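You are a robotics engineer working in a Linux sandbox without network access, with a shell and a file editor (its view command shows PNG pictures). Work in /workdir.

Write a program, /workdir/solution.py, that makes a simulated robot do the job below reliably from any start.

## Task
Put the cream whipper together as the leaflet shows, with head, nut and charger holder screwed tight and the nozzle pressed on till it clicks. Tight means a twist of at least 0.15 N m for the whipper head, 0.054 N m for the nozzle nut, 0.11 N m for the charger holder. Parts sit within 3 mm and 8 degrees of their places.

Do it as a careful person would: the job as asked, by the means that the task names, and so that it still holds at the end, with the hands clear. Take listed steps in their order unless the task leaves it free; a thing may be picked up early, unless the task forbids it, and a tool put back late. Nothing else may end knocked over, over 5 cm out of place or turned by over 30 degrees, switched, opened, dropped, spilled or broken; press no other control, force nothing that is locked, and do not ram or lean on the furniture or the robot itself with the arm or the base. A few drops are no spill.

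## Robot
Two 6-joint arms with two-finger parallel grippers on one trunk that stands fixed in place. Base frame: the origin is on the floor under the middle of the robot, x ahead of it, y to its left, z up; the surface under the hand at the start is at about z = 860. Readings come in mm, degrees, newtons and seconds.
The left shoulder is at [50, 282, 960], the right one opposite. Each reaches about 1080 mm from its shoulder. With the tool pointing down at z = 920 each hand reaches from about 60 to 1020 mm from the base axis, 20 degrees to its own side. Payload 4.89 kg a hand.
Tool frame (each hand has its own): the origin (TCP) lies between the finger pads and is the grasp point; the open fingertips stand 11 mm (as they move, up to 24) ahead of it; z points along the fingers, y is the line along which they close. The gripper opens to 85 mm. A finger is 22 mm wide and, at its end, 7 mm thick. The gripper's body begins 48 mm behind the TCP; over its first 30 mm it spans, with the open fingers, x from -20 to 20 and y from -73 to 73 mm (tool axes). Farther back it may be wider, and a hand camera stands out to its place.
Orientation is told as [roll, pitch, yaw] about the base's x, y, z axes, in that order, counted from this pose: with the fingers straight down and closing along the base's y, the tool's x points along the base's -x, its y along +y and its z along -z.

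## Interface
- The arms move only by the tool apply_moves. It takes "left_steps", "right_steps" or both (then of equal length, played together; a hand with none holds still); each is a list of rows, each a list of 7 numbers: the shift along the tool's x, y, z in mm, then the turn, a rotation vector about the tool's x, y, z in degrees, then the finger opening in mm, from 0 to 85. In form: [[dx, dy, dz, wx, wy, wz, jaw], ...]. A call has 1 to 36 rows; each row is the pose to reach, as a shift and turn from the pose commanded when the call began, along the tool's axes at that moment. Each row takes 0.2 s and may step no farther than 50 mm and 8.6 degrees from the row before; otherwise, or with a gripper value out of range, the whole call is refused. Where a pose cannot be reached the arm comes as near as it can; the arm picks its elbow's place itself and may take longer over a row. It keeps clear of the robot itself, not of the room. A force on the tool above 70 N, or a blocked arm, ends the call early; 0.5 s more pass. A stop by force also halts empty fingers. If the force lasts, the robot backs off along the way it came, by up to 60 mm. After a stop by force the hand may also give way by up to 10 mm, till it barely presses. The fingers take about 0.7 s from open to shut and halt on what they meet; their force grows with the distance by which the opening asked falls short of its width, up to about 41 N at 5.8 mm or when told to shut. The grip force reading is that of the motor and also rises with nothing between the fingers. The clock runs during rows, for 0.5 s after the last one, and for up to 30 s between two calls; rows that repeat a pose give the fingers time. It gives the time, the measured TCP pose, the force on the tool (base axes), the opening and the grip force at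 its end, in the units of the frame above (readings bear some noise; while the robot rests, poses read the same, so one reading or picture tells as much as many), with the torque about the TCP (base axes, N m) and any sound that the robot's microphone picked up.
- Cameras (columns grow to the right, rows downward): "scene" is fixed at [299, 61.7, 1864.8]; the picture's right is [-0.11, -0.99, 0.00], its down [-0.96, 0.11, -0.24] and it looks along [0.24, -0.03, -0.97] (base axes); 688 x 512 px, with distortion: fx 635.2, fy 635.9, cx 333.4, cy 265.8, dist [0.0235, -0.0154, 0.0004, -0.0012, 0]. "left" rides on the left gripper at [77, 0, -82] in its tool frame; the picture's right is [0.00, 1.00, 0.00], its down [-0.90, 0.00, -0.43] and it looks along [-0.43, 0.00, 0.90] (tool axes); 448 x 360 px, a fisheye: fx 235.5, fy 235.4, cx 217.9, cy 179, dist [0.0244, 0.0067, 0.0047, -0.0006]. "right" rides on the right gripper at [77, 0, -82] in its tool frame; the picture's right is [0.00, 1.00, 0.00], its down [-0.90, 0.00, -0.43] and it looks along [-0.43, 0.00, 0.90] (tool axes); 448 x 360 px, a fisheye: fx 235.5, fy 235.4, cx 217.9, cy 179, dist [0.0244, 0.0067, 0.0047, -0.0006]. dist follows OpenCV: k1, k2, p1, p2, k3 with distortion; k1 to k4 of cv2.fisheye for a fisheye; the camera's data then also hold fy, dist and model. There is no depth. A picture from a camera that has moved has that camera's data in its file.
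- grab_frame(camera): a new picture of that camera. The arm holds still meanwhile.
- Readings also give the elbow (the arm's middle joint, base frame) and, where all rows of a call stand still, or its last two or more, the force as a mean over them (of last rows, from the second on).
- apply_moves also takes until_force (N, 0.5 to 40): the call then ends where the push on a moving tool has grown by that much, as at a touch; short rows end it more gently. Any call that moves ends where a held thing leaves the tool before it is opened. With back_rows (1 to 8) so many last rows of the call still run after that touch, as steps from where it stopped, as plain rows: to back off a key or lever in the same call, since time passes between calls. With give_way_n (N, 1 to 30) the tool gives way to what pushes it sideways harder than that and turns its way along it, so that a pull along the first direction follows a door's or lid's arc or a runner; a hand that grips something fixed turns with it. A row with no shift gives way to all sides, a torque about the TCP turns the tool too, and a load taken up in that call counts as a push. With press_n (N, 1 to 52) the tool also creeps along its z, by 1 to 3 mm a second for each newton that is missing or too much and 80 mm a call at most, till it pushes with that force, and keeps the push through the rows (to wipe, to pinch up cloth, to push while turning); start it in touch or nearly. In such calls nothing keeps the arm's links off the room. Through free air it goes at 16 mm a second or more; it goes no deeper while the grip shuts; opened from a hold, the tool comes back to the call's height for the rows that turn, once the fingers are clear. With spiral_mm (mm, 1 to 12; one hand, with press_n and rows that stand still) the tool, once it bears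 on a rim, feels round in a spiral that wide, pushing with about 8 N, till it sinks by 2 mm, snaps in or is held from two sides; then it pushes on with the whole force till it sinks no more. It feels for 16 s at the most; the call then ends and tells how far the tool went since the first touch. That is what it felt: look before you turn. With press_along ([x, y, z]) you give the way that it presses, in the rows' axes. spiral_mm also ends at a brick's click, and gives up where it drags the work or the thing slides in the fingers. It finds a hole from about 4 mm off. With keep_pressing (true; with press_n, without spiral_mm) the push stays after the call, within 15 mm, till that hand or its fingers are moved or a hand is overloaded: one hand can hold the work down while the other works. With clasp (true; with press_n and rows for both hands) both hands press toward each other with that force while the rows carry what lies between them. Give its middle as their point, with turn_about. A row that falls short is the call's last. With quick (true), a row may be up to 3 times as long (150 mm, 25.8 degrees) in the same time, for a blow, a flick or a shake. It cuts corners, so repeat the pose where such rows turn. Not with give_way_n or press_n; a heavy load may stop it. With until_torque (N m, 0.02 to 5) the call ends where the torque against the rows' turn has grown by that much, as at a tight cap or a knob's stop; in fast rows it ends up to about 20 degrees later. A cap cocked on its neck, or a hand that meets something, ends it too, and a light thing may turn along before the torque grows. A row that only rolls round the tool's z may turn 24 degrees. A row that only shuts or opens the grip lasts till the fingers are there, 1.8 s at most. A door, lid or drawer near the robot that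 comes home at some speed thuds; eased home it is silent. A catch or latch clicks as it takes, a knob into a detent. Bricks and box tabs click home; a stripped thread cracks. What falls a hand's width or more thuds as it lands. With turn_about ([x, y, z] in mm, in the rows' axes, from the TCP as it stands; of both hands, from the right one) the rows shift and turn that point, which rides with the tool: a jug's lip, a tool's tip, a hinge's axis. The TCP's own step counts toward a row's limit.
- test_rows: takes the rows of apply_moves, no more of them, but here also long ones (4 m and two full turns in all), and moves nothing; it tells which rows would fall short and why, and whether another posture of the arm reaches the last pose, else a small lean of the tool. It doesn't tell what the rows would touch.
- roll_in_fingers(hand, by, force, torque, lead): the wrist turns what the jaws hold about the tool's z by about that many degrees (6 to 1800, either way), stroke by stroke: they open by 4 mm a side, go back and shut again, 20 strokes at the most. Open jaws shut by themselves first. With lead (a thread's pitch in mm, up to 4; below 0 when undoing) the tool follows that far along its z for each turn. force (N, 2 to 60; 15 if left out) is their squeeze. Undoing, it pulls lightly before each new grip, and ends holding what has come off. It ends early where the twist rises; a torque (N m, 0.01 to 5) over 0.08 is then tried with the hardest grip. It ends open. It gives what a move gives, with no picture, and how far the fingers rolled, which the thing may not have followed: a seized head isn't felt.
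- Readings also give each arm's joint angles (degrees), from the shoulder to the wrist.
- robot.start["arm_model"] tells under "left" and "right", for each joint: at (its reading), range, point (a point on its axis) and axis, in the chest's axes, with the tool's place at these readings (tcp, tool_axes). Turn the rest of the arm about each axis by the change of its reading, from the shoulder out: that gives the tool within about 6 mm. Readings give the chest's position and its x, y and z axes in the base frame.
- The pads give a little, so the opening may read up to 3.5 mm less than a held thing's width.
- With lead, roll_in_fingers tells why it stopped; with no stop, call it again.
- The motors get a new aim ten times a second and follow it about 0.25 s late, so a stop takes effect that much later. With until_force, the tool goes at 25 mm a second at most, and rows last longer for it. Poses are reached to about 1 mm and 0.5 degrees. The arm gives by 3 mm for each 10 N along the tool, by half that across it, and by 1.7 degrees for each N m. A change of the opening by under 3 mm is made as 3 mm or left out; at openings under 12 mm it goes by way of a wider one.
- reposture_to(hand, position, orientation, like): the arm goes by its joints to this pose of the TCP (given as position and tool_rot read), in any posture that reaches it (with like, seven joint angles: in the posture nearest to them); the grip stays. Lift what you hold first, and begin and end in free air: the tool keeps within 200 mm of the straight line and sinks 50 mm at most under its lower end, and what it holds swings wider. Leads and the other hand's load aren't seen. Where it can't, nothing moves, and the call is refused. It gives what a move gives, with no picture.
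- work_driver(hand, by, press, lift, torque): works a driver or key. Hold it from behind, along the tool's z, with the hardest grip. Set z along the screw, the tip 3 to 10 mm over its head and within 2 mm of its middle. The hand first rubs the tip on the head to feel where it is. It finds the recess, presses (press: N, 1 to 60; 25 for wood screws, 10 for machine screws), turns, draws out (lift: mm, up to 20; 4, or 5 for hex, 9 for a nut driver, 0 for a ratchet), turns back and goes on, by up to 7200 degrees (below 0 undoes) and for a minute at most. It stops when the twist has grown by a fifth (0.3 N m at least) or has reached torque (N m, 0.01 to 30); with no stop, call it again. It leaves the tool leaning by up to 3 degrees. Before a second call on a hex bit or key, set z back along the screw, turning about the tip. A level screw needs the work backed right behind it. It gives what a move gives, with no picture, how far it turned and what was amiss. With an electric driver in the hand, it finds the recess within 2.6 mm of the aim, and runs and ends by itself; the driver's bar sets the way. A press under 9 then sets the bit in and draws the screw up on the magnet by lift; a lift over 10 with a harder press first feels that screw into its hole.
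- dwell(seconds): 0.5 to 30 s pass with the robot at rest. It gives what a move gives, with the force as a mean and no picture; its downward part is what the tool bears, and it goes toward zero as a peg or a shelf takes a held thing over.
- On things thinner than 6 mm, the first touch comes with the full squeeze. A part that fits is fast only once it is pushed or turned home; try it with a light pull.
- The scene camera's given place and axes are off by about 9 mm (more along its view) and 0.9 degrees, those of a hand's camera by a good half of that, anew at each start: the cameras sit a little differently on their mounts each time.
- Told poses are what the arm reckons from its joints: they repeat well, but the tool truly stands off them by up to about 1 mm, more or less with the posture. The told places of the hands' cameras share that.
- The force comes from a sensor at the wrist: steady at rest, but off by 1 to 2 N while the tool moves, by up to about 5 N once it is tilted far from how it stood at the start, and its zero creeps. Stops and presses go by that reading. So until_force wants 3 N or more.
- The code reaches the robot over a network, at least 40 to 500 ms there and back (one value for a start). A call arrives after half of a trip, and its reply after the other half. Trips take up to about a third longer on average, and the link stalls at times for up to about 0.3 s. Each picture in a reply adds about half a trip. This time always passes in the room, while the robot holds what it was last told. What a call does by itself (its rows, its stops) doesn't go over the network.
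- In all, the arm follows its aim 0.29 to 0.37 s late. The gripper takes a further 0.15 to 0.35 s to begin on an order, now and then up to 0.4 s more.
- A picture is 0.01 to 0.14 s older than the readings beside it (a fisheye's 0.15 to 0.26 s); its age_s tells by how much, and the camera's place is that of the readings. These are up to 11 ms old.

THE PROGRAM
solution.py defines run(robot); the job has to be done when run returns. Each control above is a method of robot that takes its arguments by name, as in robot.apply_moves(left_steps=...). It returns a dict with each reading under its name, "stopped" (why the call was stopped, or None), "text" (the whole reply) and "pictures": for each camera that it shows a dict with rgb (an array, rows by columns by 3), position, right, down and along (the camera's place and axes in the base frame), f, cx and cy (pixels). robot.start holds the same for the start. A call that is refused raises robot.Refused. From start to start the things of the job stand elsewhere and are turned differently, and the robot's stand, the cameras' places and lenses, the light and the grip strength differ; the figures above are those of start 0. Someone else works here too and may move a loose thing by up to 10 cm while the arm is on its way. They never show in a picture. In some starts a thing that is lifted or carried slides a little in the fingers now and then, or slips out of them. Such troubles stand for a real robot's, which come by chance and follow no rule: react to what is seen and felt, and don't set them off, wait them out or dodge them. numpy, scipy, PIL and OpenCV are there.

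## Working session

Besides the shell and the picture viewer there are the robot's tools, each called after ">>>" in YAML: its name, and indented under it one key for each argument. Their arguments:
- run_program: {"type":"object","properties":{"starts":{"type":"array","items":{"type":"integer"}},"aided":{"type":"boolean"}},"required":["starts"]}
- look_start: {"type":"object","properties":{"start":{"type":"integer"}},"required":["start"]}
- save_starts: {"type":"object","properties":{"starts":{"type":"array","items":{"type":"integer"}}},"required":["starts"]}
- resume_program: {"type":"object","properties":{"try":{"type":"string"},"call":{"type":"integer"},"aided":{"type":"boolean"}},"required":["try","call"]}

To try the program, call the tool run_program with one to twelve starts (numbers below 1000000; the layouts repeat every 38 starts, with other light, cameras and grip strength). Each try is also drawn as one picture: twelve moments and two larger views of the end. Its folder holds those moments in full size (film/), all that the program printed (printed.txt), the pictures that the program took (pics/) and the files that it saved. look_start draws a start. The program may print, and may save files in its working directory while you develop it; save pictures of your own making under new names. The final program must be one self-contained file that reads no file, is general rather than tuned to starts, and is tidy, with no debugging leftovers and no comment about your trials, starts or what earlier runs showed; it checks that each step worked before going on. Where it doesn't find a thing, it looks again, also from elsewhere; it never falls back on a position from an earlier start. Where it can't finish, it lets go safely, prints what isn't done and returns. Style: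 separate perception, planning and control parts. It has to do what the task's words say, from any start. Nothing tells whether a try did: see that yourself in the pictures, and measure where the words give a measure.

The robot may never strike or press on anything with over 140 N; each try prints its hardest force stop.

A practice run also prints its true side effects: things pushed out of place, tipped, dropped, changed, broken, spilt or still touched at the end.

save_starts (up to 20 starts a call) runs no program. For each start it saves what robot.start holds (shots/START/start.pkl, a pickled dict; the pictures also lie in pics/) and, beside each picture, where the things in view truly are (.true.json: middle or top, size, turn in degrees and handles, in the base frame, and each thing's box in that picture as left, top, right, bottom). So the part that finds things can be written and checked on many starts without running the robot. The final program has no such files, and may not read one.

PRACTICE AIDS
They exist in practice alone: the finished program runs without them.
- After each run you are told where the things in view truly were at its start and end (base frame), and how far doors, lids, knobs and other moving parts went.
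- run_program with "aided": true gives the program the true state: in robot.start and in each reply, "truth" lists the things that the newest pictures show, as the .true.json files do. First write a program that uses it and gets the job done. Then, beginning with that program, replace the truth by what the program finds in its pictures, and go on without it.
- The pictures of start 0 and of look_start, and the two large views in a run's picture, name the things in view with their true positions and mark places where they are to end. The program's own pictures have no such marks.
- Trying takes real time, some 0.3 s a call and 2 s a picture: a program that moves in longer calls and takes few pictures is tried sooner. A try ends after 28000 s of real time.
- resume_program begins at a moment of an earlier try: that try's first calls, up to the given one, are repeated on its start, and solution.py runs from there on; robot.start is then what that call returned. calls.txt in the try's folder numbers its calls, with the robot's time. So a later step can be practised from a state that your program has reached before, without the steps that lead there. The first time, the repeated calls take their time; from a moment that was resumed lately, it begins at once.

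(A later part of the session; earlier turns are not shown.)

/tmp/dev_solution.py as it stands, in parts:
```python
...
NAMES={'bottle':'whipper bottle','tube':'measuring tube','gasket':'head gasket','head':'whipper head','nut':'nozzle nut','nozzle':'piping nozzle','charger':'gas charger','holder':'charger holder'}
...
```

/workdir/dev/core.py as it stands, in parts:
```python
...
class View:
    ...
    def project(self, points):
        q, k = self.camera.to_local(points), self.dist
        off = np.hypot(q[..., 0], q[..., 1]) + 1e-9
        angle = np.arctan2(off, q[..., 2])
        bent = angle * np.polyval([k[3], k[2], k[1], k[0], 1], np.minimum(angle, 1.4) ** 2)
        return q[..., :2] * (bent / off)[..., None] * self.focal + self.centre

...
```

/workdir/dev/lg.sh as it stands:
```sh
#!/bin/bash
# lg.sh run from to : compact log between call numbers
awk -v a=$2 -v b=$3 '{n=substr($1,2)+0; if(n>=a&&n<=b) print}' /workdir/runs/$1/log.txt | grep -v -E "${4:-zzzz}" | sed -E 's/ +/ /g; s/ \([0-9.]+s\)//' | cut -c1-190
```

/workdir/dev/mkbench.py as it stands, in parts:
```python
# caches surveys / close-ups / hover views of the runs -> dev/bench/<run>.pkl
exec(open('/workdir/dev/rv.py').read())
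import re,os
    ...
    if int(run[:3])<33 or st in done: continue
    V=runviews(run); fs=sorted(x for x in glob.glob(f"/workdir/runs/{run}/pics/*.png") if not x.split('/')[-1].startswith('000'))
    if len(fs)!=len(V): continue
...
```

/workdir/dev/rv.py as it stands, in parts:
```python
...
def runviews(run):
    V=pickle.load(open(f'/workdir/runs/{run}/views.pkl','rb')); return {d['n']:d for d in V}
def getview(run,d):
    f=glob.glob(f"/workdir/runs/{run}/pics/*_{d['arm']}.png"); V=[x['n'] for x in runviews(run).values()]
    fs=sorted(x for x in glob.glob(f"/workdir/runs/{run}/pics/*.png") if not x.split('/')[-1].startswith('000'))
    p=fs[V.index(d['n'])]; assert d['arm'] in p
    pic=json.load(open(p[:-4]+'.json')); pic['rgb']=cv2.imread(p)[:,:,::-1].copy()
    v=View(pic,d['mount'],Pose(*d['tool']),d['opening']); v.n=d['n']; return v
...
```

>>> run_program:
  starts: [165,166,167,168,169,170,171,190,191,192,193,198]
  aided: true

```text
start 165: the program ran to its end; ended at 1275 s after 541 calls; force stops 1, the hardest at 225 N; side effects: none; picture: runs/041_start165/film.png
truly, at the start (base frame, mm): whipper bottle middle [548.0, 16.0, 939.0], turned -41.0 degrees; measuring tube middle [407.0, 169.0, 898.0], turned 56.0 degrees; head gasket middle [465.0, 296.0, 892.0], turned -93.0 degrees; gas charger middle [470.0, -190.0, 904.0], turned 4.0 degrees; whipper head middle [580.0, 254.0, 894.0], turned 178.0 degrees; nozzle nut middle [406.0, 98.0, 881.0], turned -93.0 degrees; piping nozzle middle [522.0, -82.0, 880.0], turned 127.0 degrees; charger holder middle [428.0, 1.0, 886.0], turned -117.0 degrees; juice glass middle [718.0, 321.0, 903.0], turned 87.0 degrees; dairy board middle [505.0, 74.0, 875.0], turned -93.0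 degrees; juice glass middle [723.0, 420.0, 903.0], turned 87.0 degrees; leaflet middle [755.0, 48.0, 993.0], turned -93.0 degrees; walnut middle [680.0, -254.0, 879.0], turned 140.0 degrees; walnut middle [681.0, -293.0, 880.0], turned 94.0 degrees
truly, at the end (base frame, mm): whipper bottle middle [549.0, 16.0, 939.0], turned -45.0 degrees; whipper head middle [544.0, 22.0, 1019.0], turned 44.0 degrees; nozzle nut middle [537.0, 4.0, 1040.0], turned 9.0 degrees; piping nozzle middle [537.0, 4.0, 1062.0], turned 134.0 degrees; charger holder middle [559.0, 26.0, 1065.0], turned 102.0 degrees; cheese plate middle [506.0, 662.0, 864.0], turned 87.0 degrees; raclette cheese slice middle [544.0, 660.0, 868.0]
gasket: the jaws did not close on the gasket as they should
The whipper is put together.
END 541 1274.7 holder

start 166: the program ran to its end; ended at 1340 s after 540 calls; force stops 0; side effects: none; picture: runs/041_start166/film.png
truly, at the start (base frame, mm): whipper bottle middle [581.0, -101.0, 939.0], turned -77.0 degrees; measuring tube middle [456.0, -140.0, 898.0], turned -118.0 degrees; head gasket middle [528.0, 148.0, 892.0], turned -97.0 degrees; gas charger middle [546.0, 52.0, 904.0], turned -54.0 degrees; whipper head middle [648.0, 116.0, 894.0], turned 45.0 degrees; nozzle nut middle [436.0, 39.0, 881.0], turned -66.0 degrees; piping nozzle middle [473.0, -21.0, 880.0], turned 53.0 degrees; charger holder middle [532.0, -248.0, 886.0], turned -138.0 degrees; juice glass middle [786.0, 260.0, 903.0], turned 83.0 degrees; juice glass middle [775.0, 161.0, 903.0], turned 83.0 degrees; dairy board middle [552.0, -76.0, 875.0], turned -97.0 degrees; raclette cheese slice middle [547.0, 520.0, 868.0]; raclette cheese slice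 middle [622.0, 511.0, 868.0]; cheese plate middle [585.0, 515.0, 864.0], turned 83.0 degrees; raclette pan middle [726.0, 470.0, 871.0], turned -7.0 degrees
truly, at the end (base frame, mm): whipper bottle middle [585.0, -100.0, 939.0], turned -93.0 degrees; gas charger middle [599.0, -102.0, 1059.0], turned -85.0 degrees; whipper head middle [586.0, -92.0, 1019.0], turned -9.0 degrees; nozzle nut middle [568.0, -98.0, 1040.0], turned -80.0 degrees; piping nozzle middle [568.0, -98.0, 1062.0], turned -136.0 degrees; charger holder middle [599.0, -102.0, 1065.0], turned -60.0 degrees; raclette cheese slice middle [547.0, 520.0, 868.0]; cheese plate middle [585.0, 515.0, 864.0], turned 83.0 degrees; raclette cheese slice middle [622.0, 511.0, 868.0]
nut: the nut is no longer where it was
nut: the nut is no longer where it was
The whipper is put together.
END 540 1339.8 holder

start 167: the program ran to its end; ended at 1267 s after 515 calls; force stops 0; side effects: none; picture: runs/041_start167/film.png
truly, at the start (base frame, mm): whipper bottle middle [399.0, -163.0, 939.0], turned 100.0 degrees; measuring tube middle [327.0, 26.0, 898.0], turned 1.0 degrees; head gasket middle [382.0, 148.0, 892.0], turned -88.0 degrees; gas charger middle [525.0, 30.0, 904.0], turned -129.0 degrees; whipper head middle [511.0, 114.0, 894.0], turned -97.0 degrees; nozzle nut middle [456.0, -242.0, 881.0], turned -121.0 degrees; piping nozzle middle [551.0, -283.0, 880.0], turned 124.0 degrees; charger holder middle [531.0, -156.0, 886.0], turned 114.0 degrees; walnut middle [637.0, -367.0, 879.0], turned 146.0 degrees; walnut middle [642.0, -406.0, 880.0], turned 99.0 degrees; walnut middle [646.0, -445.0, 880.0], turned 115.0 degrees; walnut middle [688.0, -360.0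, 880.0], turned 124.0 degrees; walnut middle [678.0, -405.0, 879.0], turned 135.0 degrees; nut tray middle [686.0, -399.0, 875.0], turned 92.0 degrees; walnut middle [679.0, -443.0, 879.0], turned 108.0 degrees; walnut middle [722.0, -357.0, 879.0], turned 118.0 degrees
truly, at the end (base frame, mm): whipper bottle middle [399.0, -161.0, 939.0], turned 93.0 degrees; whipper head middle [391.0, -162.0, 1019.0], turned 98.0 degrees; nozzle nut middle [402.0, -178.0, 1040.0], turned 112.0 degrees; piping nozzle middle [402.0, -178.0, 1062.0], turned 105.0 degrees; charger holder middle [398.0, -147.0, 1065.0], turned -87.0 degrees; raclette cheese slice middle [338.0, 527.0, 868.0]; cheese plate middle [376.0, 528.0, 864.0], turned 92.0 degrees; raclette cheese slice middle [414.0, 530.0, 868.0]; raclette pan middle [523.0, 506.0, 871.0], turned 2.0 degrees; juice glass middle [616.0, 308.0, 903.0], turned 92.0 degrees; raclette pan middle [621.0, 510.0, 871.0], turned 2.0 degrees; walnut middle [642.0, -406.0, 880.0], turned 99.0 degrees; walnut middle [646.0, -445.0, 880.0], turned 115.0 degrees
truly, parts that move: fondue warmer heat dial turns from 0 (shut) to 90 (open) degrees: 0 at the start, 0 to 0 on the way, 0 at the end
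nut: the nut is not under the fingers
The whipper is put together.
END 515 1267.1 holder

start 168: the program ran to its end; ended at 1289 s after 534 calls; force stops 0; side effects: none; picture: runs/041_start168/film.png
truly, at the start (base frame, mm): whipper bottle middle [586.0, -121.0, 939.0], turned 50.0 degrees; measuring tube middle [562.0, -207.0, 898.0], turned 167.0 degrees; head gasket middle [505.0, 151.0, 892.0], turned -85.0 degrees; gas charger middle [694.0, -216.0, 904.0], turned 83.0 degrees; whipper head middle [626.0, 165.0, 894.0], turned -112.0 degrees; nozzle nut middle [683.0, -309.0, 881.0], turned -55.0 degrees; piping nozzle middle [472.0, -350.0, 880.0], turned -24.0 degrees; charger holder middle [488.0, -209.0, 886.0], turned 109.0 degrees; dairy board middle [572.0, -65.0, 875.0], turned -85.0 degrees
truly, at the end (base frame, mm): whipper bottle middle [586.0, -119.0, 939.0], turned 44.0 degrees; gas charger middle [596.0, -109.0, 1059.0], turned 112.0 degrees; whipper head middle [580.0, -113.0, 1019.0], turned 44.0 degrees; nozzle nut middle [574.0, -131.0, 1040.0], turned -67.0 degrees; piping nozzle middle [574.0, -131.0, 1062.0], turned -31.0 degrees; charger holder middle [596.0, -109.0, 1065.0], turned 76.0 degrees; raclette cheese slice middle [449.0, 549.0, 868.0]; cheese plate middle [487.0, 552.0, 864.0], turned 95.0 degrees; raclette cheese slice middle [525.0, 555.0, 868.0]
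truly, parts that move: linen drawer slides from 0 (shut) to 361 (open) mm: 0 at the start, 0 to 0 on the way, 0 at the end; fondue fork drawer slides from 0 (shut) to 361 (open) mm: 0 at the start, 0 to 0 on the way, 0 at the end
nut: the nut has slipped out
The whipper is put together.
END 534 1288.5 holder

start 169: the program ran to its end; ended at 1266 s after 475 calls; force stops 0; side effects: none; picture: runs/041_start169/film.png
truly, at the start (base frame, mm): whipper bottle middle [401.0, 169.0, 939.0], turned 169.0 degrees; measuring tube middle [320.0, 82.0, 898.0], turned 48.0 degrees; head gasket middle [369.0, 332.0, 892.0], turned -86.0 degrees; gas charger middle [329.0, 154.0, 904.0], turned -174.0 degrees; whipper head middle [502.0, 303.0, 894.0], turned -135.0 degrees; nozzle nut middle [320.0, 6.0, 881.0], turned -64.0 degrees; piping nozzle middle [445.0, -133.0, 880.0], turned -8.0 degrees; charger holder middle [521.0, 41.0, 886.0], turned 21.0 degrees; dairy board middle [435.0, 116.0, 875.0], turned -86.0 degrees; leaflet middle [682.0, 119.0, 993.0], turned -86.0 degrees; juice glass middle [610.0, 384.0, 903.0], turned 94.0 degrees; juice glass middle [602.0, 484.0, 903.0], turned 94.0 degrees; walnut middle [647.0, -190.0, 879.0], turned 148.0 degrees
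truly, at the end (base frame, mm): whipper bottle middle [400.0, 170.0, 939.0], turned 167.0 degrees; whipper head middle [397.0, 177.0, 1019.0], turned 25.0 degrees; nozzle nut middle [385.0, 163.0, 1040.0], turned 66.0 degrees; piping nozzle middle [385.0, 163.0, 1062.0], turned 42.0 degrees; charger holder middle [413.0, 176.0, 1065.0], turned 74.0 degrees; juice glass middle [602.0, 484.0, 903.0], turned 94.0 degrees; juice glass middle [610.0, 384.0, 903.0], turned 94.0 degrees; raclette pan middle [503.0, 678.0, 871.0], turned 4.0 degrees
The whipper is put together.
END 475 1266.0 holder

start 170: the program ran to its end; ended at 1493 s after 667 calls; force stops 0; side effects: none; picture: runs/041_start170/film.png
truly, at the start (base frame, mm): whipper bottle middle [385.0, 31.0, 939.0], turned 40.0 degrees; measuring tube middle [391.0, 151.0, 898.0], turned 78.0 degrees; head gasket middle [427.0, 215.0, 892.0], turned -101.0 degrees; gas charger middle [500.0, -85.0, 904.0], turned -165.0 degrees; whipper head middle [511.0, 218.0, 894.0], turned -104.0 degrees; nozzle nut middle [473.0, -246.0, 881.0], turned 11.0 degrees; piping nozzle middle [393.0, -133.0, 880.0], turned 26.0 degrees; charger holder middle [310.0, -69.0, 886.0], turned 33.0 degrees; juice glass middle [697.0, 326.0, 903.0], turned 79.0 degrees; leaflet middle [676.0, -47.0, 993.0], turned -101.0 degrees; juice glass middle [678.0, 228.0, 903.0], turned 79.0 degrees; dairy board middle [434.0, -10.0, 875.0], turned -101.0 degrees; walnut middle [558.0, -335.0, 879.0], turned 132.0 degrees; walnut middle [554.0, -374.0, 880.0], turned 85.0 degrees; walnut middle [609.0, -340.0, 880.0], turned 111.0 degrees; walnut middle [589.0, -382.0, 879.0], turned 122.0 degrees
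truly, at the end (base frame, mm): whipper bottle middle [386.0, 31.0, 939.0], turned 33.0 degrees; gas charger middle [393.0, 42.0, 1059.0], turned -112.0 degrees; whipper head middle [379.0, 35.0, 1019.0], turned 56.0 degrees; nozzle nut middle [376.0, 17.0, 1040.0], turned 178.0 degrees; piping nozzle middle [376.0, 17.0, 1062.0], turned -61.0 degrees; charger holder middle [394.0, 42.0, 1065.0], turned 25.0 degrees; walnut middle [549.0, -413.0, 880.0], turned 101.0 degrees; raclette cheese slice middle [479.0, 604.0, 868.0]; hazelnut cup middle [525.0, -602.0, 898.0], turned -131.0 degrees; walnut middle [554.0, -374.0, 880.0], turned 85.0 degrees; walnut middle [581.0, -419.0, 879.0], turned 95.0 degrees; walnut middle [558.0, -335.0, 879.0], turned 132.0 degrees; cheese plate middle [516.0, 596.0, 864.0], turned 79.0 degrees; walnut middle [589.0, -382.0, 879.0], turned 122.0 degrees; raclette cheese slice middle [553.0, 589.0, 868.0]; nut tray middle [598.0, -378.0, 875.0], turned 79.0 degrees
nut: the nut is no longer where it was
nut: the nut has slipped out
charger: the charger has slipped out
charger: the charger has slipped out
The whipper is put together.
END 667 1493.2 holder

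start 171: the program ran to its end; ended at 1165 s after 530 calls; force stops 0; side effects: none; picture: runs/041_start171/film.png
truly, at the start (base frame, mm): whipper bottle middle [412.0, 90.0, 939.0], turned -24.0 degrees; measuring tube middle [482.0, 356.0, 898.0], turned 111.0 degrees; head gasket middle [383.0, 290.0, 892.0], turned -79.0 degrees; gas charger middle [335.0, 170.0, 904.0], turned 73.0 degrees; whipper head middle [570.0, 47.0, 894.0], turned 167.0 degrees; nozzle nut middle [457.0, -107.0, 881.0], turned -65.0 degrees; piping nozzle middle [416.0, -106.0, 880.0], turned -100.0 degrees; charger holder middle [557.0, 131.0, 886.0], turned 76.0 degrees; juice glass middle [609.0, 386.0, 903.0], turned 101.0 degrees; juice glass middle [589.0, 484.0, 903.0], turned 101.0 degrees; leaflet middle [713.0, 132.0, 993.0], turned -79.0 degrees; orange half middle [720.0, 414.0, 892.0], turned 101.0 degrees; orange half middle [703.0, 497.0, 892.0], turned 101.0 degrees; dairy board middle [476.0, 84.0, 875.0], turned -79.0 degrees; breakfast board middle [706.0, 486.0, 867.0], turned 101.0 degrees
truly, at the end (base frame, mm): whipper bottle middle [417.0, 93.0, 939.0], turned -34.0 degrees; whipper head middle [410.0, 97.0, 1019.0], turned 59.0 degrees; nozzle nut middle [408.0, 78.0, 1040.0], turned 119.0 degrees; piping nozzle middle [408.0, 79.0, 1062.0], turned 43.0 degrees; charger holder middle [424.0, 105.0, 1065.0], turned -86.0 degrees; juice glass middle [589.0, 484.0, 903.0], turned 101.0 degrees; juice glass middle [609.0, 386.0, 903.0], turned 101.0 degrees
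tube: the tube is no longer where it was
The whipper is put together.
END 530 1164.7 holder

start 190: the program ran to its end; ended at 1410 s after 680 calls; force stops 0; side effects: none; picture: runs/041_start190/film.png
truly, at the start (base frame, mm): whipper bottle middle [648.0, -42.0, 939.0], turned -42.0 degrees; measuring tube middle [496.0, -57.0, 898.0], turned -6.0 degrees; head gasket middle [586.0, 216.0, 892.0], turned -101.0 degrees; gas charger middle [545.0, -138.0, 904.0], turned -82.0 degrees; whipper head middle [635.0, 119.0, 894.0], turned 113.0 degrees; nozzle nut middle [454.0, -238.0, 881.0], turned 27.0 degrees; piping nozzle middle [469.0, -198.0, 880.0], turned 129.0 degrees; charger holder middle [636.0, -244.0, 886.0], turned -3.0 degrees; dairy board middle [594.0, -9.0, 875.0], turned -101.0 degrees; walnut middle [716.0, -358.0, 879.0], turned 132.0 degrees; leaflet middle [834.0, -70.0, 993.0], turned -101.0 degrees; walnut middle [712.0, -397.0, 880.0], turned 86.0 degrees; walnut middle [767.0, -363.0, 880.0], turned 111.0 degrees; walnut middle [707.0, -436.0, 880.0], turned 101.0 degrees; walnut middle [747.0, -404.0, 879.0], turned 122.0 degrees; nut tray middle [757.0, -401.0, 875.0], turned 79.0 degrees
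truly, at the end (base frame, mm): whipper bottle middle [648.0, -40.0, 939.0], turned -48.0 degrees; gas charger middle [661.0, -38.0, 1059.0], turned -105.0 degrees; whipper head middle [647.0, -32.0, 1019.0], turned 7.0 degrees; nozzle nut middle [631.0, -42.0, 1040.0], turned -63.0 degrees; piping nozzle middle [631.0, -42.0, 1062.0], turned -109.0 degrees; charger holder middle [662.0, -38.0, 1065.0], turned -176.0 degrees
head: the head has slipped out
nut: the nut has slipped out
nut: the nut has slipped out
nozzle: the nozzle has slipped out
holder: the holder has slipped out
The whipper is put together.
END 680 1410.3 holder

start 191: the program ran to its end; ended at 1149 s after 508 calls; force stops 0; side effects: none; picture: runs/041_start191/film.png
truly, at the start (base frame, mm): whipper bottle middle [510.0, -42.0, 939.0], turned 153.0 degrees; measuring tube middle [409.0, -238.0, 898.0], turned -52.0 degrees; head gasket middle [406.0, 120.0, 892.0], turned -92.0 degrees; gas charger middle [360.0, -294.0, 904.0], turned 168.0 degrees; whipper head middle [525.0, -163.0, 894.0], turned -88.0 degrees; nozzle nut middle [409.0, -316.0, 881.0], turned -16.0 degrees; piping nozzle middle [321.0, -26.0, 880.0], turned 61.0 degrees; charger holder middle [545.0, -315.0, 886.0], turned 40.0 degrees; leaflet middle [689.0, -111.0, 993.0], turned -92.0 degrees; dairy board middle [448.0, -102.0, 875.0], turned -92.0 degrees; walnut middle [618.0, -414.0, 879.0], turned 141.0 degrees; juice glass middle [648.0, 161.0, 903.0], turned 88.0 degrees; walnut middle [669.0, -411.0, 880.0], turned 120.0 degrees; walnut middle [620.0, -453.0, 880.0], turned 95.0 degrees; juice glass middle [651.0, 261.0, 903.0], turned 88.0 degrees; walnut middle [656.0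, -455.0, 879.0], turned 131.0 degrees
truly, at the end (base frame, mm): whipper bottle middle [512.0, -42.0, 939.0], turned 150.0 degrees; whipper head middle [504.0, -44.0, 1019.0], turned 105.0 degrees; nozzle nut middle [516.0, -58.0, 1040.0], turned 11.0 degrees; piping nozzle middle [516.0, -58.0, 1062.0], turned -108.0 degrees; charger holder middle [508.0, -28.0, 1065.0], turned 51.0 degrees; raclette cheese slice middle [392.0, 501.0, 868.0]; cheese plate middle [430.0, 499.0, 864.0], turned 88.0 degrees; raclette cheese slice middle [468.0, 498.0, 868.0]; raclette pan middle [575.0, 465.0, 871.0], turned -2.0 degrees; walnut middle [620.0, -453.0, 880.0], turned 95.0 degrees; walnut middle [618.0, -414.0, 879.0], turned 141.0 degrees; walnut middle [622.0, -492.0, 880.0], turned 110.0 degrees
truly, parts that move: fondue warmer heat dial turns from 0 (shut) to 90 (open) degrees: 0 at the start, 0 to 0 on the way, 0 at the end
The whipper is put together.
END 508 1149.4 holder

start 192: the program ran to its end; ended at 2625 s after 1142 calls; force stops 0; side effects: none; picture: runs/041_start192/film.png
truly, at the start (base frame, mm): whipper bottle middle [502.0, 137.0, 939.0], turned 143.0 degrees; measuring tube middle [633.0, 89.0, 898.0], turned -180.0 degrees; head gasket middle [499.0, 309.0, 892.0], turned -89.0 degrees; gas charger middle [572.0, 275.0, 904.0], turned 81.0 degrees; whipper head middle [642.0, 315.0, 894.0], turned -83.0 degrees; nozzle nut middle [642.0, 22.0, 881.0], turned 162.0 degrees; piping nozzle middle [423.0, -178.0, 880.0], turned 80.0 degrees; charger holder middle [435.0, 14.0, 886.0], turned -86.0 degrees; dairy board middle [551.0, 90.0, 875.0], turned -89.0 degrees; juice glass middle [750.0, 336.0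, 903.0], turned 90.0 degrees; juice glass middle [750.0, 436.0, 903.0], turned 90.0 degrees
truly, at the end (base frame, mm): whipper bottle middle [502.0, 137.0, 939.0], turned 142.0 degrees; gas charger middle [490.0, 131.0, 1059.0], turned -69.0 degrees; whipper head middle [505.0, 130.0, 1019.0], turned -154.0 degrees; nozzle nut middle [517.0, 145.0, 1040.0], turned -98.0 degrees; piping nozzle middle [517.0, 145.0, 1062.0], turned 90.0 degrees; charger holder middle [490.0, -36.0, 909.0], turned -38.0 degrees; raclette cheese slice middle [483.0, 667.0, 868.0]; cheese plate middle [521.0, 667.0, 864.0], turned 90.0 degrees
truly, parts that move: linen drawer slides from 0 (shut) to 361 (open) mm: 0 at the start, 0 to 0 on the way, 0 at the end; fondue fork drawer slides from 0 (shut) to 361 (open) mm: 0 at the start, 0 to 0 on the way, 0 at the end
holder: the holder does not go onto its seat
holder: the holder does not go onto its seat
holder: the holder does not go onto its seat
holder: the holder does not go onto its seat
holder: the holder does not go onto its seat
holder: the holder does not go onto its seat
holder: the holder does not go onto its seat
holder: the holder does not go onto its seat
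holder: the holder does not go onto its seat
holder: the holder does not go onto its seat
holder: the holder does not go onto its seat
holder: the holder does not go onto its seat
Stopped: the holder could not be fitted. Not fitted: holder.
END 1142 2624.4 charger

start 193: the program ran to its end; ended at 1162 s after 505 calls; force stops 0; side effects: none; picture: runs/041_start193/film.png
truly, at the start (base frame, mm): whipper bottle middle [535.0, 13.0, 939.0], turned -157.0 degrees; measuring tube middle [414.0, 48.0, 898.0], turned -131.0 degrees; head gasket middle [492.0, 187.0, 892.0], turned -100.0 degrees; gas charger middle [535.0, -227.0, 904.0], turned -178.0 degrees; whipper head middle [594.0, 225.0, 894.0], turned 10.0 degrees; nozzle nut middle [404.0, -117.0, 881.0], turned -143.0 degrees; piping nozzle middle [471.0, -177.0, 880.0], turned 63.0 degrees; charger holder middle [554.0, -320.0, 886.0], turned 177.0 degrees; dairy board middle [501.0, -39.0, 875.0], turned -100.0 degrees; leaflet middle [739.0, -82.0, 993.0], turned -100.0 degrees; juice glass middle [737.0, 192.0, 903.0], turned 80.0 degrees; juice glass middle [755.0, 291.0, 903.0], turned 80.0 degrees; walnut middle [625.0, -372.0, 879.0], turned 133.0 degrees; raclette cheese slice middle [533.0, 565.0, 868.0]; cheese plate middle [570.0, 559.0, 864.0], turned 80.0 degrees; raclette cheese slice middle [608.0, 552.0, 868.0]
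truly, at the end (base frame, mm): whipper bottle middle [535.0, 14.0, 939.0], turned -157.0 degrees; whipper head middle [538.0, 6.0, 1019.0], turned -160.0 degrees; nozzle nut middle [551.0, 20.0, 1040.0], turned -11.0 degrees; piping nozzle middle [551.0, 20.0, 1062.0], turned -8.0 degrees; charger holder middle [522.0, 9.0, 1065.0], turned 64.0 degrees; raclette cheese slice middle [533.0, 565.0, 868.0]; cheese plate middle [570.0, 559.0, 864.0], turned 80.0 degrees; walnut middle [617.0, -450.0, 880.0], turned 102.0 degrees; walnut middle [621.0, -411.0, 880.0], turned 86.0 degrees; walnut middle [625.0, -372.0, 879.0], turned 133.0 degrees; raclette cheese slice middle [608.0, 552.0, 868.0]; hazelnut cup middle [596.0, -640.0, 898.0], turned -130.0 degrees
truly, parts that move: fondue fork drawer slides from 0 (shut) to 361 (open) mm: 0 at the start, 0 to 0 on the way, 0 at the end
The whipper is put together.
END 505 1162.0 holder

start 198: the program ran to its end; ended at 1056 s after 468 calls; force stops 0; side effects: none; picture: runs/041_start198/film.png
truly, at the start (base frame, mm): whipper bottle middle [524.0, 65.0, 939.0], turned -148.0 degrees; measuring tube middle [614.0, 176.0, 898.0], turned 36.0 degrees; head gasket middle [466.0, 327.0, 892.0], turned -85.0 degrees; gas charger middle [570.0, -130.0, 904.0], turned -33.0 degrees; whipper head middle [418.0, 139.0, 894.0], turned -9.0 degrees; nozzle nut middle [431.0, -164.0, 881.0], turned -48.0 degrees; piping nozzle middle [459.0, -97.0, 880.0], turned 21.0 degrees; charger holder middle [514.0, -46.0, 886.0], turned 127.0 degrees; juice glass middle [701.0, 399.0, 903.0], turned 95.0 degrees; juice glass middle [692.0, 498.0, 903.0], turned 95.0 degrees; orange half middle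 [815.0, 414.0, 892.0], turned 95.0 degrees; leaflet middle [776.0, 134.0, 993.0], turned -85.0 degrees; orange half middle [807.0, 498.0, 892.0], turned 95.0 degrees; breakfast board middle [809.0, 487.0, 867.0], turned 95.0 degrees; dairy board middle [536.0, 113.0, 875.0], turned -85.0 degrees; orange half middle [800.0, 583.0, 892.0], turned 95.0 degrees
truly, at the end (base frame, mm): whipper bottle middle [525.0, 64.0, 939.0], turned -150.0 degrees; whipper head middle [527.0, 57.0, 1019.0], turned -165.0 degrees; nozzle nut middle [541.0, 69.0, 1040.0], turned -177.0 degrees; piping nozzle middle [541.0, 69.0, 1062.0], turned -62.0 degrees; charger holder middle [511.0, 61.0, 1065.0], turned 89.0 degrees
truly, parts that move: linen drawer slides from 0 (shut) to 361 (open) mm: 0 at the start, 0 to 0 on the way, 0 at the end; fondue fork drawer slides from 0 (shut) to 361 (open) mm: 0 at the start, 0 to 0 on the way, 0 at the end
The whipper is put together.
END 468 1055.5 holder
```

```bash
cd /workdir; grep -n -m1 "did not close" runs/041_start165/log.txt; dev/lg.sh 041_start165 55 100 'recognise' | cut -c1-200
```

```text
62:[70 174] !! in handle the jaws did not close on the gasket as they should
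[57 148] find_whipper [55, 57] 0.60 tube [547.3 15.2 965. ] yaw-15 tilt0.0 | true d[ 0.3 -0.8] z[965.0, 1017.0] tilt0
[57 148] gauge [55, 57] 0.65 tube [547.7 14.9 965.1] yaw-15 tilt0.6 | true d[ 0.5 -0.9] z[965.0, 1017.0] tilt0
[57 148] track [55, 57] 0.42 bottle [547.4 15.4 872. ] yaw-0 tilt0.0 | true d[-0.6 -0.6] z[872.0, 1007.0] tilt0
[57 148] > fit gasket
[57 148] > handle gasket
[57 148] plan_handling gasket left merit 3.3 [465.3 311.7 915. ] yaw-0 ax[ 0. 0. -1.] -> None
[61 156] find_whipper [59, 61] 0.61 tube [547.4 15.4 965. ] yaw-15 tilt0.0 | true d[ 0.4 -0.6] z[965.0, 1017.0] tilt0
[65 164] plan_handling gasket left merit 3.3 [465.1 312.6 915. ] yaw-0 ax[ 0. 0. -1.] -> None
[66 167] mv l 1 [464.7, 294.8, 928.8] 60.1 F [-0.4, -0.2, 0.5] Tz 0.01 w 20.0 
[68 170] track [68] 0.80 gasket [464.9 295.7 890. ] yaw0 tilt0.0 | true d[-0.1 -0.3] z[890.0, 894.0] tilt0
[69 173] mv l 6 until_for=6 [465.3, 312.6, 915.6] 0.1 F [-0.2, -0.2, 0.0] Tz 0.0 w 20.0 
[70 174] mv l 1 [465.2, 312.8, 917.4] 0.1 F [-1.7, -1.0, 2.8] Tz -0.01 w 0.0 stopped in row 1 (left hand): the force on th
[70 174] !! in handle the jaws did not close on the gasket as they should
[70 174] > free_hands
[71 175] mv l 5 [465.2, 312.6, 934.1] 0.1 F [0.0, 0.0, -0.2] Tz -0.01 w 0.0 stopped in row 3 (left hand): the held thing 
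[71 175] > fit tube
[71 175] > finish tube
[72 177] mv l 1 [465.2, 312.6, 934.3] 0.1 F [-0.1, 0.1, -0.7] Tz -0.01 w 70.5 
[76 187] find_whipper [74, 76] 0.60 tube [547.3 15.6 965. ] yaw-15 tilt0.0 | true d[ 0.3 -0.4] z[965.0, 1017.0] tilt0
[76 187] gauge [74, 76] 0.65 tube [548. 15.2 964.7] yaw-15 tilt1.0 | true d[ 0.6 -0.6] z[965.0, 1017.0] tilt0
[76 187] track [74, 76] 0.42 bottle [547.4 15.7 872. ] yaw-0 tilt0.0 | true d[-0.6 -0.3] z[872.0, 1007.0] tilt0
[76 187] > handle gasket
[76 187] plan_handling gasket left merit 3.3 [465.1 312.6 915. ] yaw-0 ax[ 0. 0. -1.] -> None
[80 194] find_whipper [78, 80] 0.61 tube [547.2 15.5 965. ] yaw-15 tilt0.0 | true d[ 0.2 -0.5] z[965.0, 1017.0] tilt0
[84 202] plan_handling gasket left merit 3.3 [465. 311.7 915. ] yaw-0 ax[ 0. 0. -1.] -> None
[85 205] mv l 1 [465.0, 295.4, 929.0] 60.1 F [-0.2, -0.3, 0.5] Tz -0.01 w 20.0 
[87 208] track [87] 0.80 gasket [464.9 294.6 890. ] yaw0 tilt0.0 | true d[-0.1 -0.4] z[890.0, 894.0] tilt0
[88 211] mv l 6 until_for=6 [465.2, 312.2, 915.0] 0.2 F [-0.3, 0.0, 0.5] Tz 0.0 w 20.3 
[89 212] mv l 1 [465.1, 312.2, 915.0] 0.2 F [-0.3, 0.0, 0.3] Tz 0.0 w 10.4 
[90 214] > insert gasket
[90 214] plan_insertion [ 555.7 30. 1033.6] yaw-30 ax[-0. -0. -1.]
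[90 214] plan_ascent [502.1 75. 952. ] yaw-30 ax[-0. -0. -1.]
[93 220] track [93] 0.49 tube [547.4 15.3 965. ] yaw-15 tilt0.0 | true d[ 0.4 -0.7] z[965.0, 1017.0] tilt0
[94 224] mv l 8 until_for=3.0 [555.3, 29.7, 1042.6] -29.9 F [-0.2, -0.2, 0.6] Tz 0.0 w 10.4 
[94 224] > secure gasket
[96 227] TRUTH head gasket [547.0, 15.0, 1020.0] -> [548.0, 16.0, 1011.0] tilt 0
[96 227] mv l 1 [555.3, 29.6, 1042.6] -29.9 F [0.1, 0.1, 0.4] Tz 0.01 w 16.1 
[97 229] > square_up
[98 232] mv l 1 [555.1, 30.5, 1072.5] -29.9 F [-0.2, 0.0, 0.0] Tz 0.0 w 69.9 
[100 237] mv l 8 until_for=6 [547.0, 15.3, 1022.7] 14.8 F [-0.3, -0.1, 0.7] Tz 0.0 w 69.7 
```

```bash
cd /workdir && n=$(grep -m1 "> insert holder" runs/041_start192/log.txt | sed 's/\[\([0-9]*\).*/\1/'); dev/lg.sh 041_start192 $((n-16)) $((n+45)) 'recognise' | cut -c1-170; grep -E "calibrate|adjust_mount" runs/041_start192/log.txt | cut -c1-200
```

```text
[416 1045] > handle holder
[416 1045] plan_handling holder left merit 12.6 [487.1 -39.2 954.8] yaw120 ax[ 0. 0. -1.] -> None
[422 1060] find_whipper [420, 422] 0.60 head [501.6 136.5 997. ] yaw-154 tilt0.0 | true d[ 0.1 -0.7] z[997.0, 1041.0] tilt0
[426 1069] plan_handling holder left merit 12.6 [488.2 -40. 950.4] yaw120 ax[ 0. 0. -1.] -> None
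[427 1073] mv l 1 [487.2, -38.9, 987.4] -89.8 F [0.5, 0.1, 0.1] Tz 0.02 w 40.3 
[429 1080] track [429] 0.61 holder [486.9 -37.2 872. ] yaw0 tilt0.0 | true d[-1.1 1.8] z[872.0, 947.0] tilt180
[430 1083] mv l 10 until_for=6 [488.2, -40.2, 950.2] 120.0 F [0.6, -0.3, 0.1] Tz 0.03 w 40.3 
[431 1085] mv l 1 [488.1, -40.1, 950.2] 120.0 F [0.5, -0.3, 0.5] Tz 0.02 w 28.8 
[432 1087] > insert holder
[432 1087] plan_insertion [ 489.1 130.3 1105.2] yaw145 ax[ 0.01 -0. -1. ]
[432 1087] plan_ascent [546.6 58.4 975.2] yaw145 ax[ 0.01 -0. -1. ]
[435 1093] track [435] 0.48 head [501.5 136.6 997. ] yaw-154 tilt0.0 | true d[-0. -0.6] z[997.0, 1041.0] tilt0
[436 1097] mv l 36 until_for=3.0 [488.5, 130.2, 1170.0] 145.0 F [0.1, -0.7, 0.6] Tz 0.03 w 28.8 stopped in row 11 (left hand): the force on t
[436 1097] = land 59.1
[438 1101] mv l 36 until_for=3.0 [491.0, 130.0, 1170.1] 145.0 F [0.5, -0.2, 0.3] Tz 0.02 w 28.8 stopped in row 8 (left hand): the force on th
[438 1101] = land 59.2
[440 1105] mv l 36 until_for=3.0 [489.3, 131.5, 1170.1] 145.0 F [0.8, 0.1, 0.5] Tz 0.02 w 28.8 stopped in row 7 (left hand): the force on th
[440 1105] = land 59.2
[442 1109] mv l 36 until_for=3.0 [488.8, 131.1, 1170.2] 145.0 F [0.3, -0.1, 0.6] Tz 0.03 w 28.8 stopped in row 7 (left hand): the force on th
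[442 1109] = land 59.3
[444 1112] mv l 36 until_for=3.0 [488.1, 130.1, 1170.2] 145.0 F [0.7, -0.3, 0.9] Tz 0.03 w 28.8 stopped in row 7 (left hand): the force on th
[444 1112] = land 59.3
[446 1116] mv l 36 until_for=3.0 [488.2, 130.0, 1170.3] 145.0 F [0.7, 0.2, 0.6] Tz 0.03 w 28.8 stopped in row 8 (left hand): the force on th
[446 1116] = land 59.4
[448 1120] mv l 36 until_for=3.0 [490.2, 128.7, 1170.0] 145.0 F [0.5, -0.2, 0.6] Tz 0.03 w 28.8 stopped in row 8 (left hand): the force on th
[448 1120] = land 59.1
[450 1124] mv l 36 until_for=3.0 [491.0, 130.5, 1170.2] 145.0 F [0.3, -0.5, 0.6] Tz 0.04 w 28.8 stopped in row 7 (left hand): the force on th
[450 1124] = land 59.3
[452 1128] mv l 36 until_for=3.0 [491.0, 131.9, 1170.3] 145.0 F [0.6, -0.1, 0.0] Tz 0.04 w 28.8 stopped in row 7 (left hand): the force on th
[452 1128] = land 59.4
[454 1132] mv l 36 until_for=3.0 [490.1, 132.1, 1170.3] 145.0 F [0.4, -0.3, 0.3] Tz 0.04 w 28.8 stopped in row 8 (left hand): the force on th
[454 1132] = land 59.4
[456 1136] mv l 36 until_for=3.0 [487.8, 132.2, 1170.1] 145.0 F [0.5, -0.1, 0.3] Tz 0.04 w 28.8 stopped in row 7 (left hand): the force on th
[456 1136] = land 59.2
[458 1140] mv l 36 until_for=3.0 [486.2, 131.2, 1170.2] 145.0 F [0.3, -0.2, 0.3] Tz 0.03 w 28.8 stopped in row 7 (left hand): the force on th
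[458 1140] = land 59.3
[460 1144] mv l 36 until_for=3.0 [487.6, 129.3, 1170.2] 145.0 F [0.3, 0.2, 0.4] Tz 0.03 w 28.8 stopped in row 7 (left hand): the force on th
[460 1144] = land 59.3
[462 1147] mv l 36 until_for=3.0 [487.0, 128.4, 1170.2] 145.0 F [0.4, -0.5, 0.5] Tz 0.03 w 28.8 stopped in row 8 (left hand): the force on th
[462 1147] = land 59.3
[464 1151] mv l 36 until_for=3.0 [490.0, 127.8, 1170.1] 145.0 F [0.6, -0.3, -0.3] Tz 0.02 w 28.8 stopped in row 7 (left hand): the force on th
[464 1151] = land 59.2
[466 1155] mv l 36 until_for=3.0 [490.5, 128.8, 1170.1] 145.0 F [0.6, -0.1, 0.2] Tz 0.03 w 28.8 stopped in row 7 (left hand): the force on th
[466 1155] = land 59.2
[466 1155] !! in insert the holder does not go onto its seat
[466 1155] > free_hands
[467 1157] > set_down
[470 1166] mv l 35 until_for=3.0 [488.0, -40.4, 950.3] 120.0 F [0.2, -0.2, 0.4] Tz 0.02 w 28.8 stopped in row 13 (left hand): the force on t
[472 1168] mv l 1 [488.0, -40.4, 950.3] 120.0 F [0.2, -0.4, -0.1] Tz 0.03 w 40.3 
[474 1172] > fit charger
[474 1172] > finish charger
[475 1174] mv l 1 [488.1, -40.2, 1085.8] 120.0 F [0.5, 0.0, -1.2] Tz 0.02 w 70.3 
[22 39] calibrate [ 3.91  0.11 -1.3  -0.33  0.22  0.04] 0.87 bottle [502.1 137.1 872. ] yaw0 tilt0.0 | true d[0.1 0.1] z[872.0, 1007.0] tilt0 (1.0s)
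[29 60] calibrate [ 0.78  2.41 -5.31 -0.48  0.02 -0.  ] 0.88 bottle [502.4 136.5 872. ] yaw0 tilt0.0 | true d[ 0.4 -0.5] z[872.0, 1007.0] tilt0 (1.0s)
[29 60] adjust_mount [ 0.71  2.16 -5.17 -0.58 -0.01 -0.52] (0.2s)
[29 60] adjust_mount [ 4.69  0.68 -1.56 -0.1  -0.04  0.37] (0.2s)
```

```bash
cd /workdir && n=$(grep -m1 "> fit holder" runs/041_start192/log.txt | sed 's/\[\([0-9]*\).*/\1/'); grep -m1 "search.*holder" runs/041_start192/log.txt | cut -c1-170;  dev/lg.sh 041_start192 $n 426 'zzz' | cut -c1-170; python3 - <<'EOF'
exec(open('/workdir/dev/rv.py').read())
run='041_start192'; V=runviews(run); ns=[n for n in V if 385<n<430]; print(ns); ims=[]
for n in ns:
    v=getview(run,V[n]); c=np.array(V[n]['truth'][NAMES['holder']]['centre'])
    if np.linalg.norm(c-v.camera.p)>200: continue
    a=cv2.resize(cv2.getRectSubPix(v.rgb,(130,130),tuple(map(float,v.project(c)))),None,fx=2,fy=2,interpolation=cv2.INTER_CUBIC); cv2.putText(a,str(n),(2,12),0,.5,(255,0,0)); ims.append(a)
ims=ims[-8:]; ims+=[ims[0]*0]*(8-len(ims))
cv2.imwrite('/tmp/m.png',np.vstack([np.hstack(ims[:4]),np.hstack(ims[4:])])[:,:,::-1])
EOF
```

```text
[29 60] search 12 0.64 holder [397.3   7.3 886.7] az10 | true d[-0.6 -0.3] z[866.0, 906.0] tilt89 (3.8s)
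[396 995] find_whipper [394, 396] 0.57 head [501.5 136.3 997. ] yaw-154 tilt0.0 | true d[ 0. -0.9] z[997.0, 1041.0] tilt0
[396 995] gauge [394, 396] 0.68 charger [ 489.8 131. 1025.7] yaw-150 tilt0.5 | true d[-0.4 -0.2] z[1027.0, 1092.0] tilt0
[396 995] > fit holder
[396 995] > handle holder
[396 995] plan_handling holder right merit 9.3 [437.9 14.3 903.5] yaw-170 ax[-0.49 -0.08 -0.87] -> [503.7 -38.9 913.2] yaw-0 ax[-0.87 -0. -0.5 ]
[397 998] mv r 1 [330.9, -450.1, 1199.9] -0.1 F [-0.2, -0.1, 0.7] Tz -0.02 w 70.0 
[405 1018] recognise [401, 403, 405] 0.16 holder [424.8 9.1 872. ] yaw0 tilt0.0 | true d[-10.2 -4.9] z[866.0, 906.0] tilt89
[405 1018] recognise [401, 403, 405] 0.51 holder [470. 20.4 886.7] az-169 | true d[-2.1 -0.7] z[866.0, 906.0] tilt89
[405 1018] plan_handling holder right merit 11.9 [429.5 12.6 903.5] yaw11 ax[ 0.49 0.09 -0.87] -> [503.7 -38.9 913.2] yaw-0 ax[-0.87 -0. -0.5 ]
[406 1022] mv r 1 [434.2, 13.8, 936.4] -90.0 F [-0.7, -0.3, 0.4] Tz 0.0 w 40.0 
[408 1027] track [408] 0.54 holder [467.5 20.3 886.7] az-170 | true d[-4.6 -0.6] z[866.0, 906.0] tilt89
[409 1030] mv r 9 until_for=6 [429.4, 12.3, 903.3] 10.9 F [0.7, -0.5, 1.4] Tz 0.05 w 40.0 
[410 1032] mv r 1 [429.4, 12.3, 903.3] 10.9 F [0.6, -0.3, 0.9] Tz 0.04 w 26.9 
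[411 1034] > set_down
[413 1040] mv r 35 until_for=3.0 [503.8, -39.1, 917.7] 0.0 F [1.3, -0.6, 1.7] Tz -0.11 w 26.9 stopped in row 9 (right hand): the force on t
[415 1043] mv r 1 [503.8, -39.1, 917.7] 0.1 F [1.3, -0.7, 1.1] Tz -0.11 w 39.5 
[416 1045] > handle holder
[416 1045] plan_handling holder left merit 12.6 [487.1 -39.2 954.8] yaw120 ax[ 0. 0. -1.] -> None
[422 1060] find_whipper [420, 422] 0.60 head [501.6 136.5 997. ] yaw-154 tilt0.0 | true d[ 0.1 -0.7] z[997.0, 1041.0] tilt0
[426 1069] recognise [424, 426] 0.54 holder [488.2 -40. 872. ] yaw0 tilt0.0 | true d[ 0.2 -1. ] z[872.0, 947.0] tilt180
[426 1069] recognise [424, 426] 0.20 holder [ 495.8 -100.4 886.7] az97 | true d[ 3.4 -24. ] z[872.0, 947.0] tilt180
[426 1069] plan_handling holder left merit 12.6 [488.2 -40. 950.4] yaw120 ax[ 0. 0. -1.] -> None
[387, 394, 396, 401, 403, 405, 408, 420, 422, 424, 426, 429]Traceback (most recent call last):
  File "<stdin>", line 4, in <module>
  File "<string>", line 7, in getview
AssertionError
```

View /tmp/m.png

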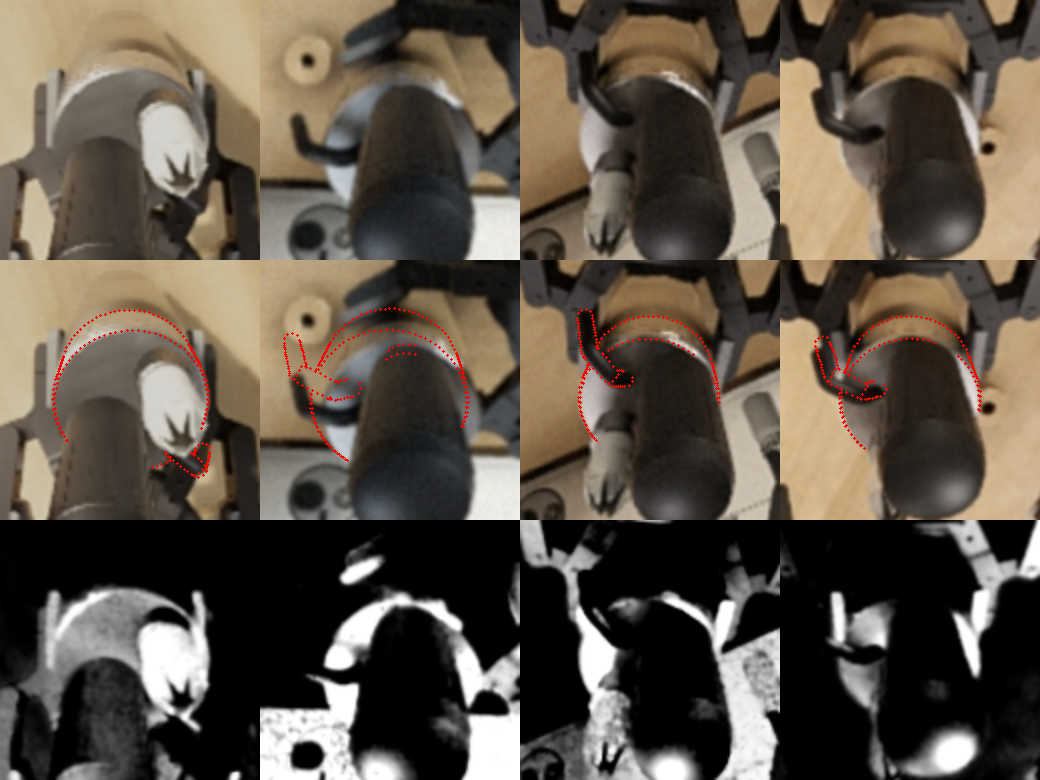

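```bash
cd /workdir && python3 - <<'EOF'
s=open('dev/rv.py').read()
s=s.replace("""fs=sorted(x for x in glob.glob(f"/workdir/runs/{run}/pics/*.png") if not x.split('/')[-1].startswith('000'))""","""fs=sorted((x for x in glob.glob(f"/workdir/runs/{run}/pics/*.png") if not x.split('/')[-1].startswith('000')),key=lambda x:int(x.split('/')[-1].split('_')[0]))""")
open('dev/rv.py','w').write(s)
exec(open('/workdir/dev/rv.py').read())
run='041_start192'; V=runviews(run); ns=[401,403,405,408,424,426,429]; ims=[]
for n in ns:
    v=getview(run,V[n]); c=np.array(V[n]['truth'][NAMES['holder']]['centre'])
    a=cv2.resize(cv2.getRectSubPix(v.rgb,(150,150),tuple(map(float,v.project(c)))),None,fx=2,fy=2,interpolation=cv2.INTER_CUBIC); cv2.putText(a,str(n),(2,12),0,.5,(255,0,0)); ims.append(a)
ims=ims[-8:]; ims+=[ims[0]*0]*(8-len(ims))
cv2.imwrite('/tmp/m.png',np.vstack([np.hstack(ims[:4]),np.hstack(ims[4:])])[:,:,::-1])
EOF
cat dev/mkbench.py
```

```text
# caches surveys / close-ups / hover views of the runs -> dev/bench/<run>.pkl
exec(open('/workdir/dev/rv.py').read())
import re,os
os.makedirs('/workdir/dev/bench',exist_ok=True); done={int(f.split('start')[1][:-4]) for f in glob.glob('/workdir/dev/bench/*.pkl')}
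for path in sorted(glob.glob('/workdir/runs/0*/views.pkl'),reverse=True):
    run=path.split('/')[-2]; st=int(run.split('start')[1])
    if int(run[:3])<33 or st in done: continue
    V=runviews(run); fs=sorted(x for x in glob.glob(f"/workdir/runs/{run}/pics/*.png") if not x.split('/')[-1].startswith('000'))
    if len(fs)!=len(V): continue
    log=open(f'/workdir/runs/{run}/log.txt').read(); ms=[np.array(x.split(),float) for x in re.findall(r'adjust_mount \[(.*?)\]',log)]
    if len(ms)<2 or not list(V.values())[-1]['truth']: continue
    done.add(st); mounts=dict(left=ms[0],right=ms[1])
    for p,d in zip(fs,V.values()):
        d['pic']=json.load(open(p[:-4]+'.json')); d['pic']['png']=open(p,'rb').read(); d['mount']=mounts[d['arm']]
    surveys=[[d['n'] for d in V.values() if d['n']<=n][-k:] for n,k in sorted({(int(a),int(b)) for a,b in re.findall(r'\[(\d+) \d+\] find_whipper (\d+) ',log)})]
    close=sorted({(tuple(eval(a)),b) for a,b in re.findall(r'recognise (\[[\d, ]+\]) [-\d.]+ (\w+)',log)})
    hover=[((int(a),),b) for a,b in re.findall(r'track \[(\d+)\] [-\d.]+ (\w+)',log) if not V[int(a)]['load']]
    whip=[(tuple(eval(a)),b) for a,b in re.findall(r'find_whipper (\[[\d, ]+\]) [-\d.]+ (\w+)',log)]
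    gauges=[(tuple(eval(a)),b) for a,b in re.findall(r'gauge (\[[\d, ]+\]) [-\d.]+ (\w+)',log)]
    pickle.dump(dict(run=run,V=V,surveys=surveys,close=close,hover=hover,whip=whip,gauges=gauges),open(f'/workdir/dev/bench/{run}.pkl','wb')); print(run,len(surveys),len(close),end='; ')
```

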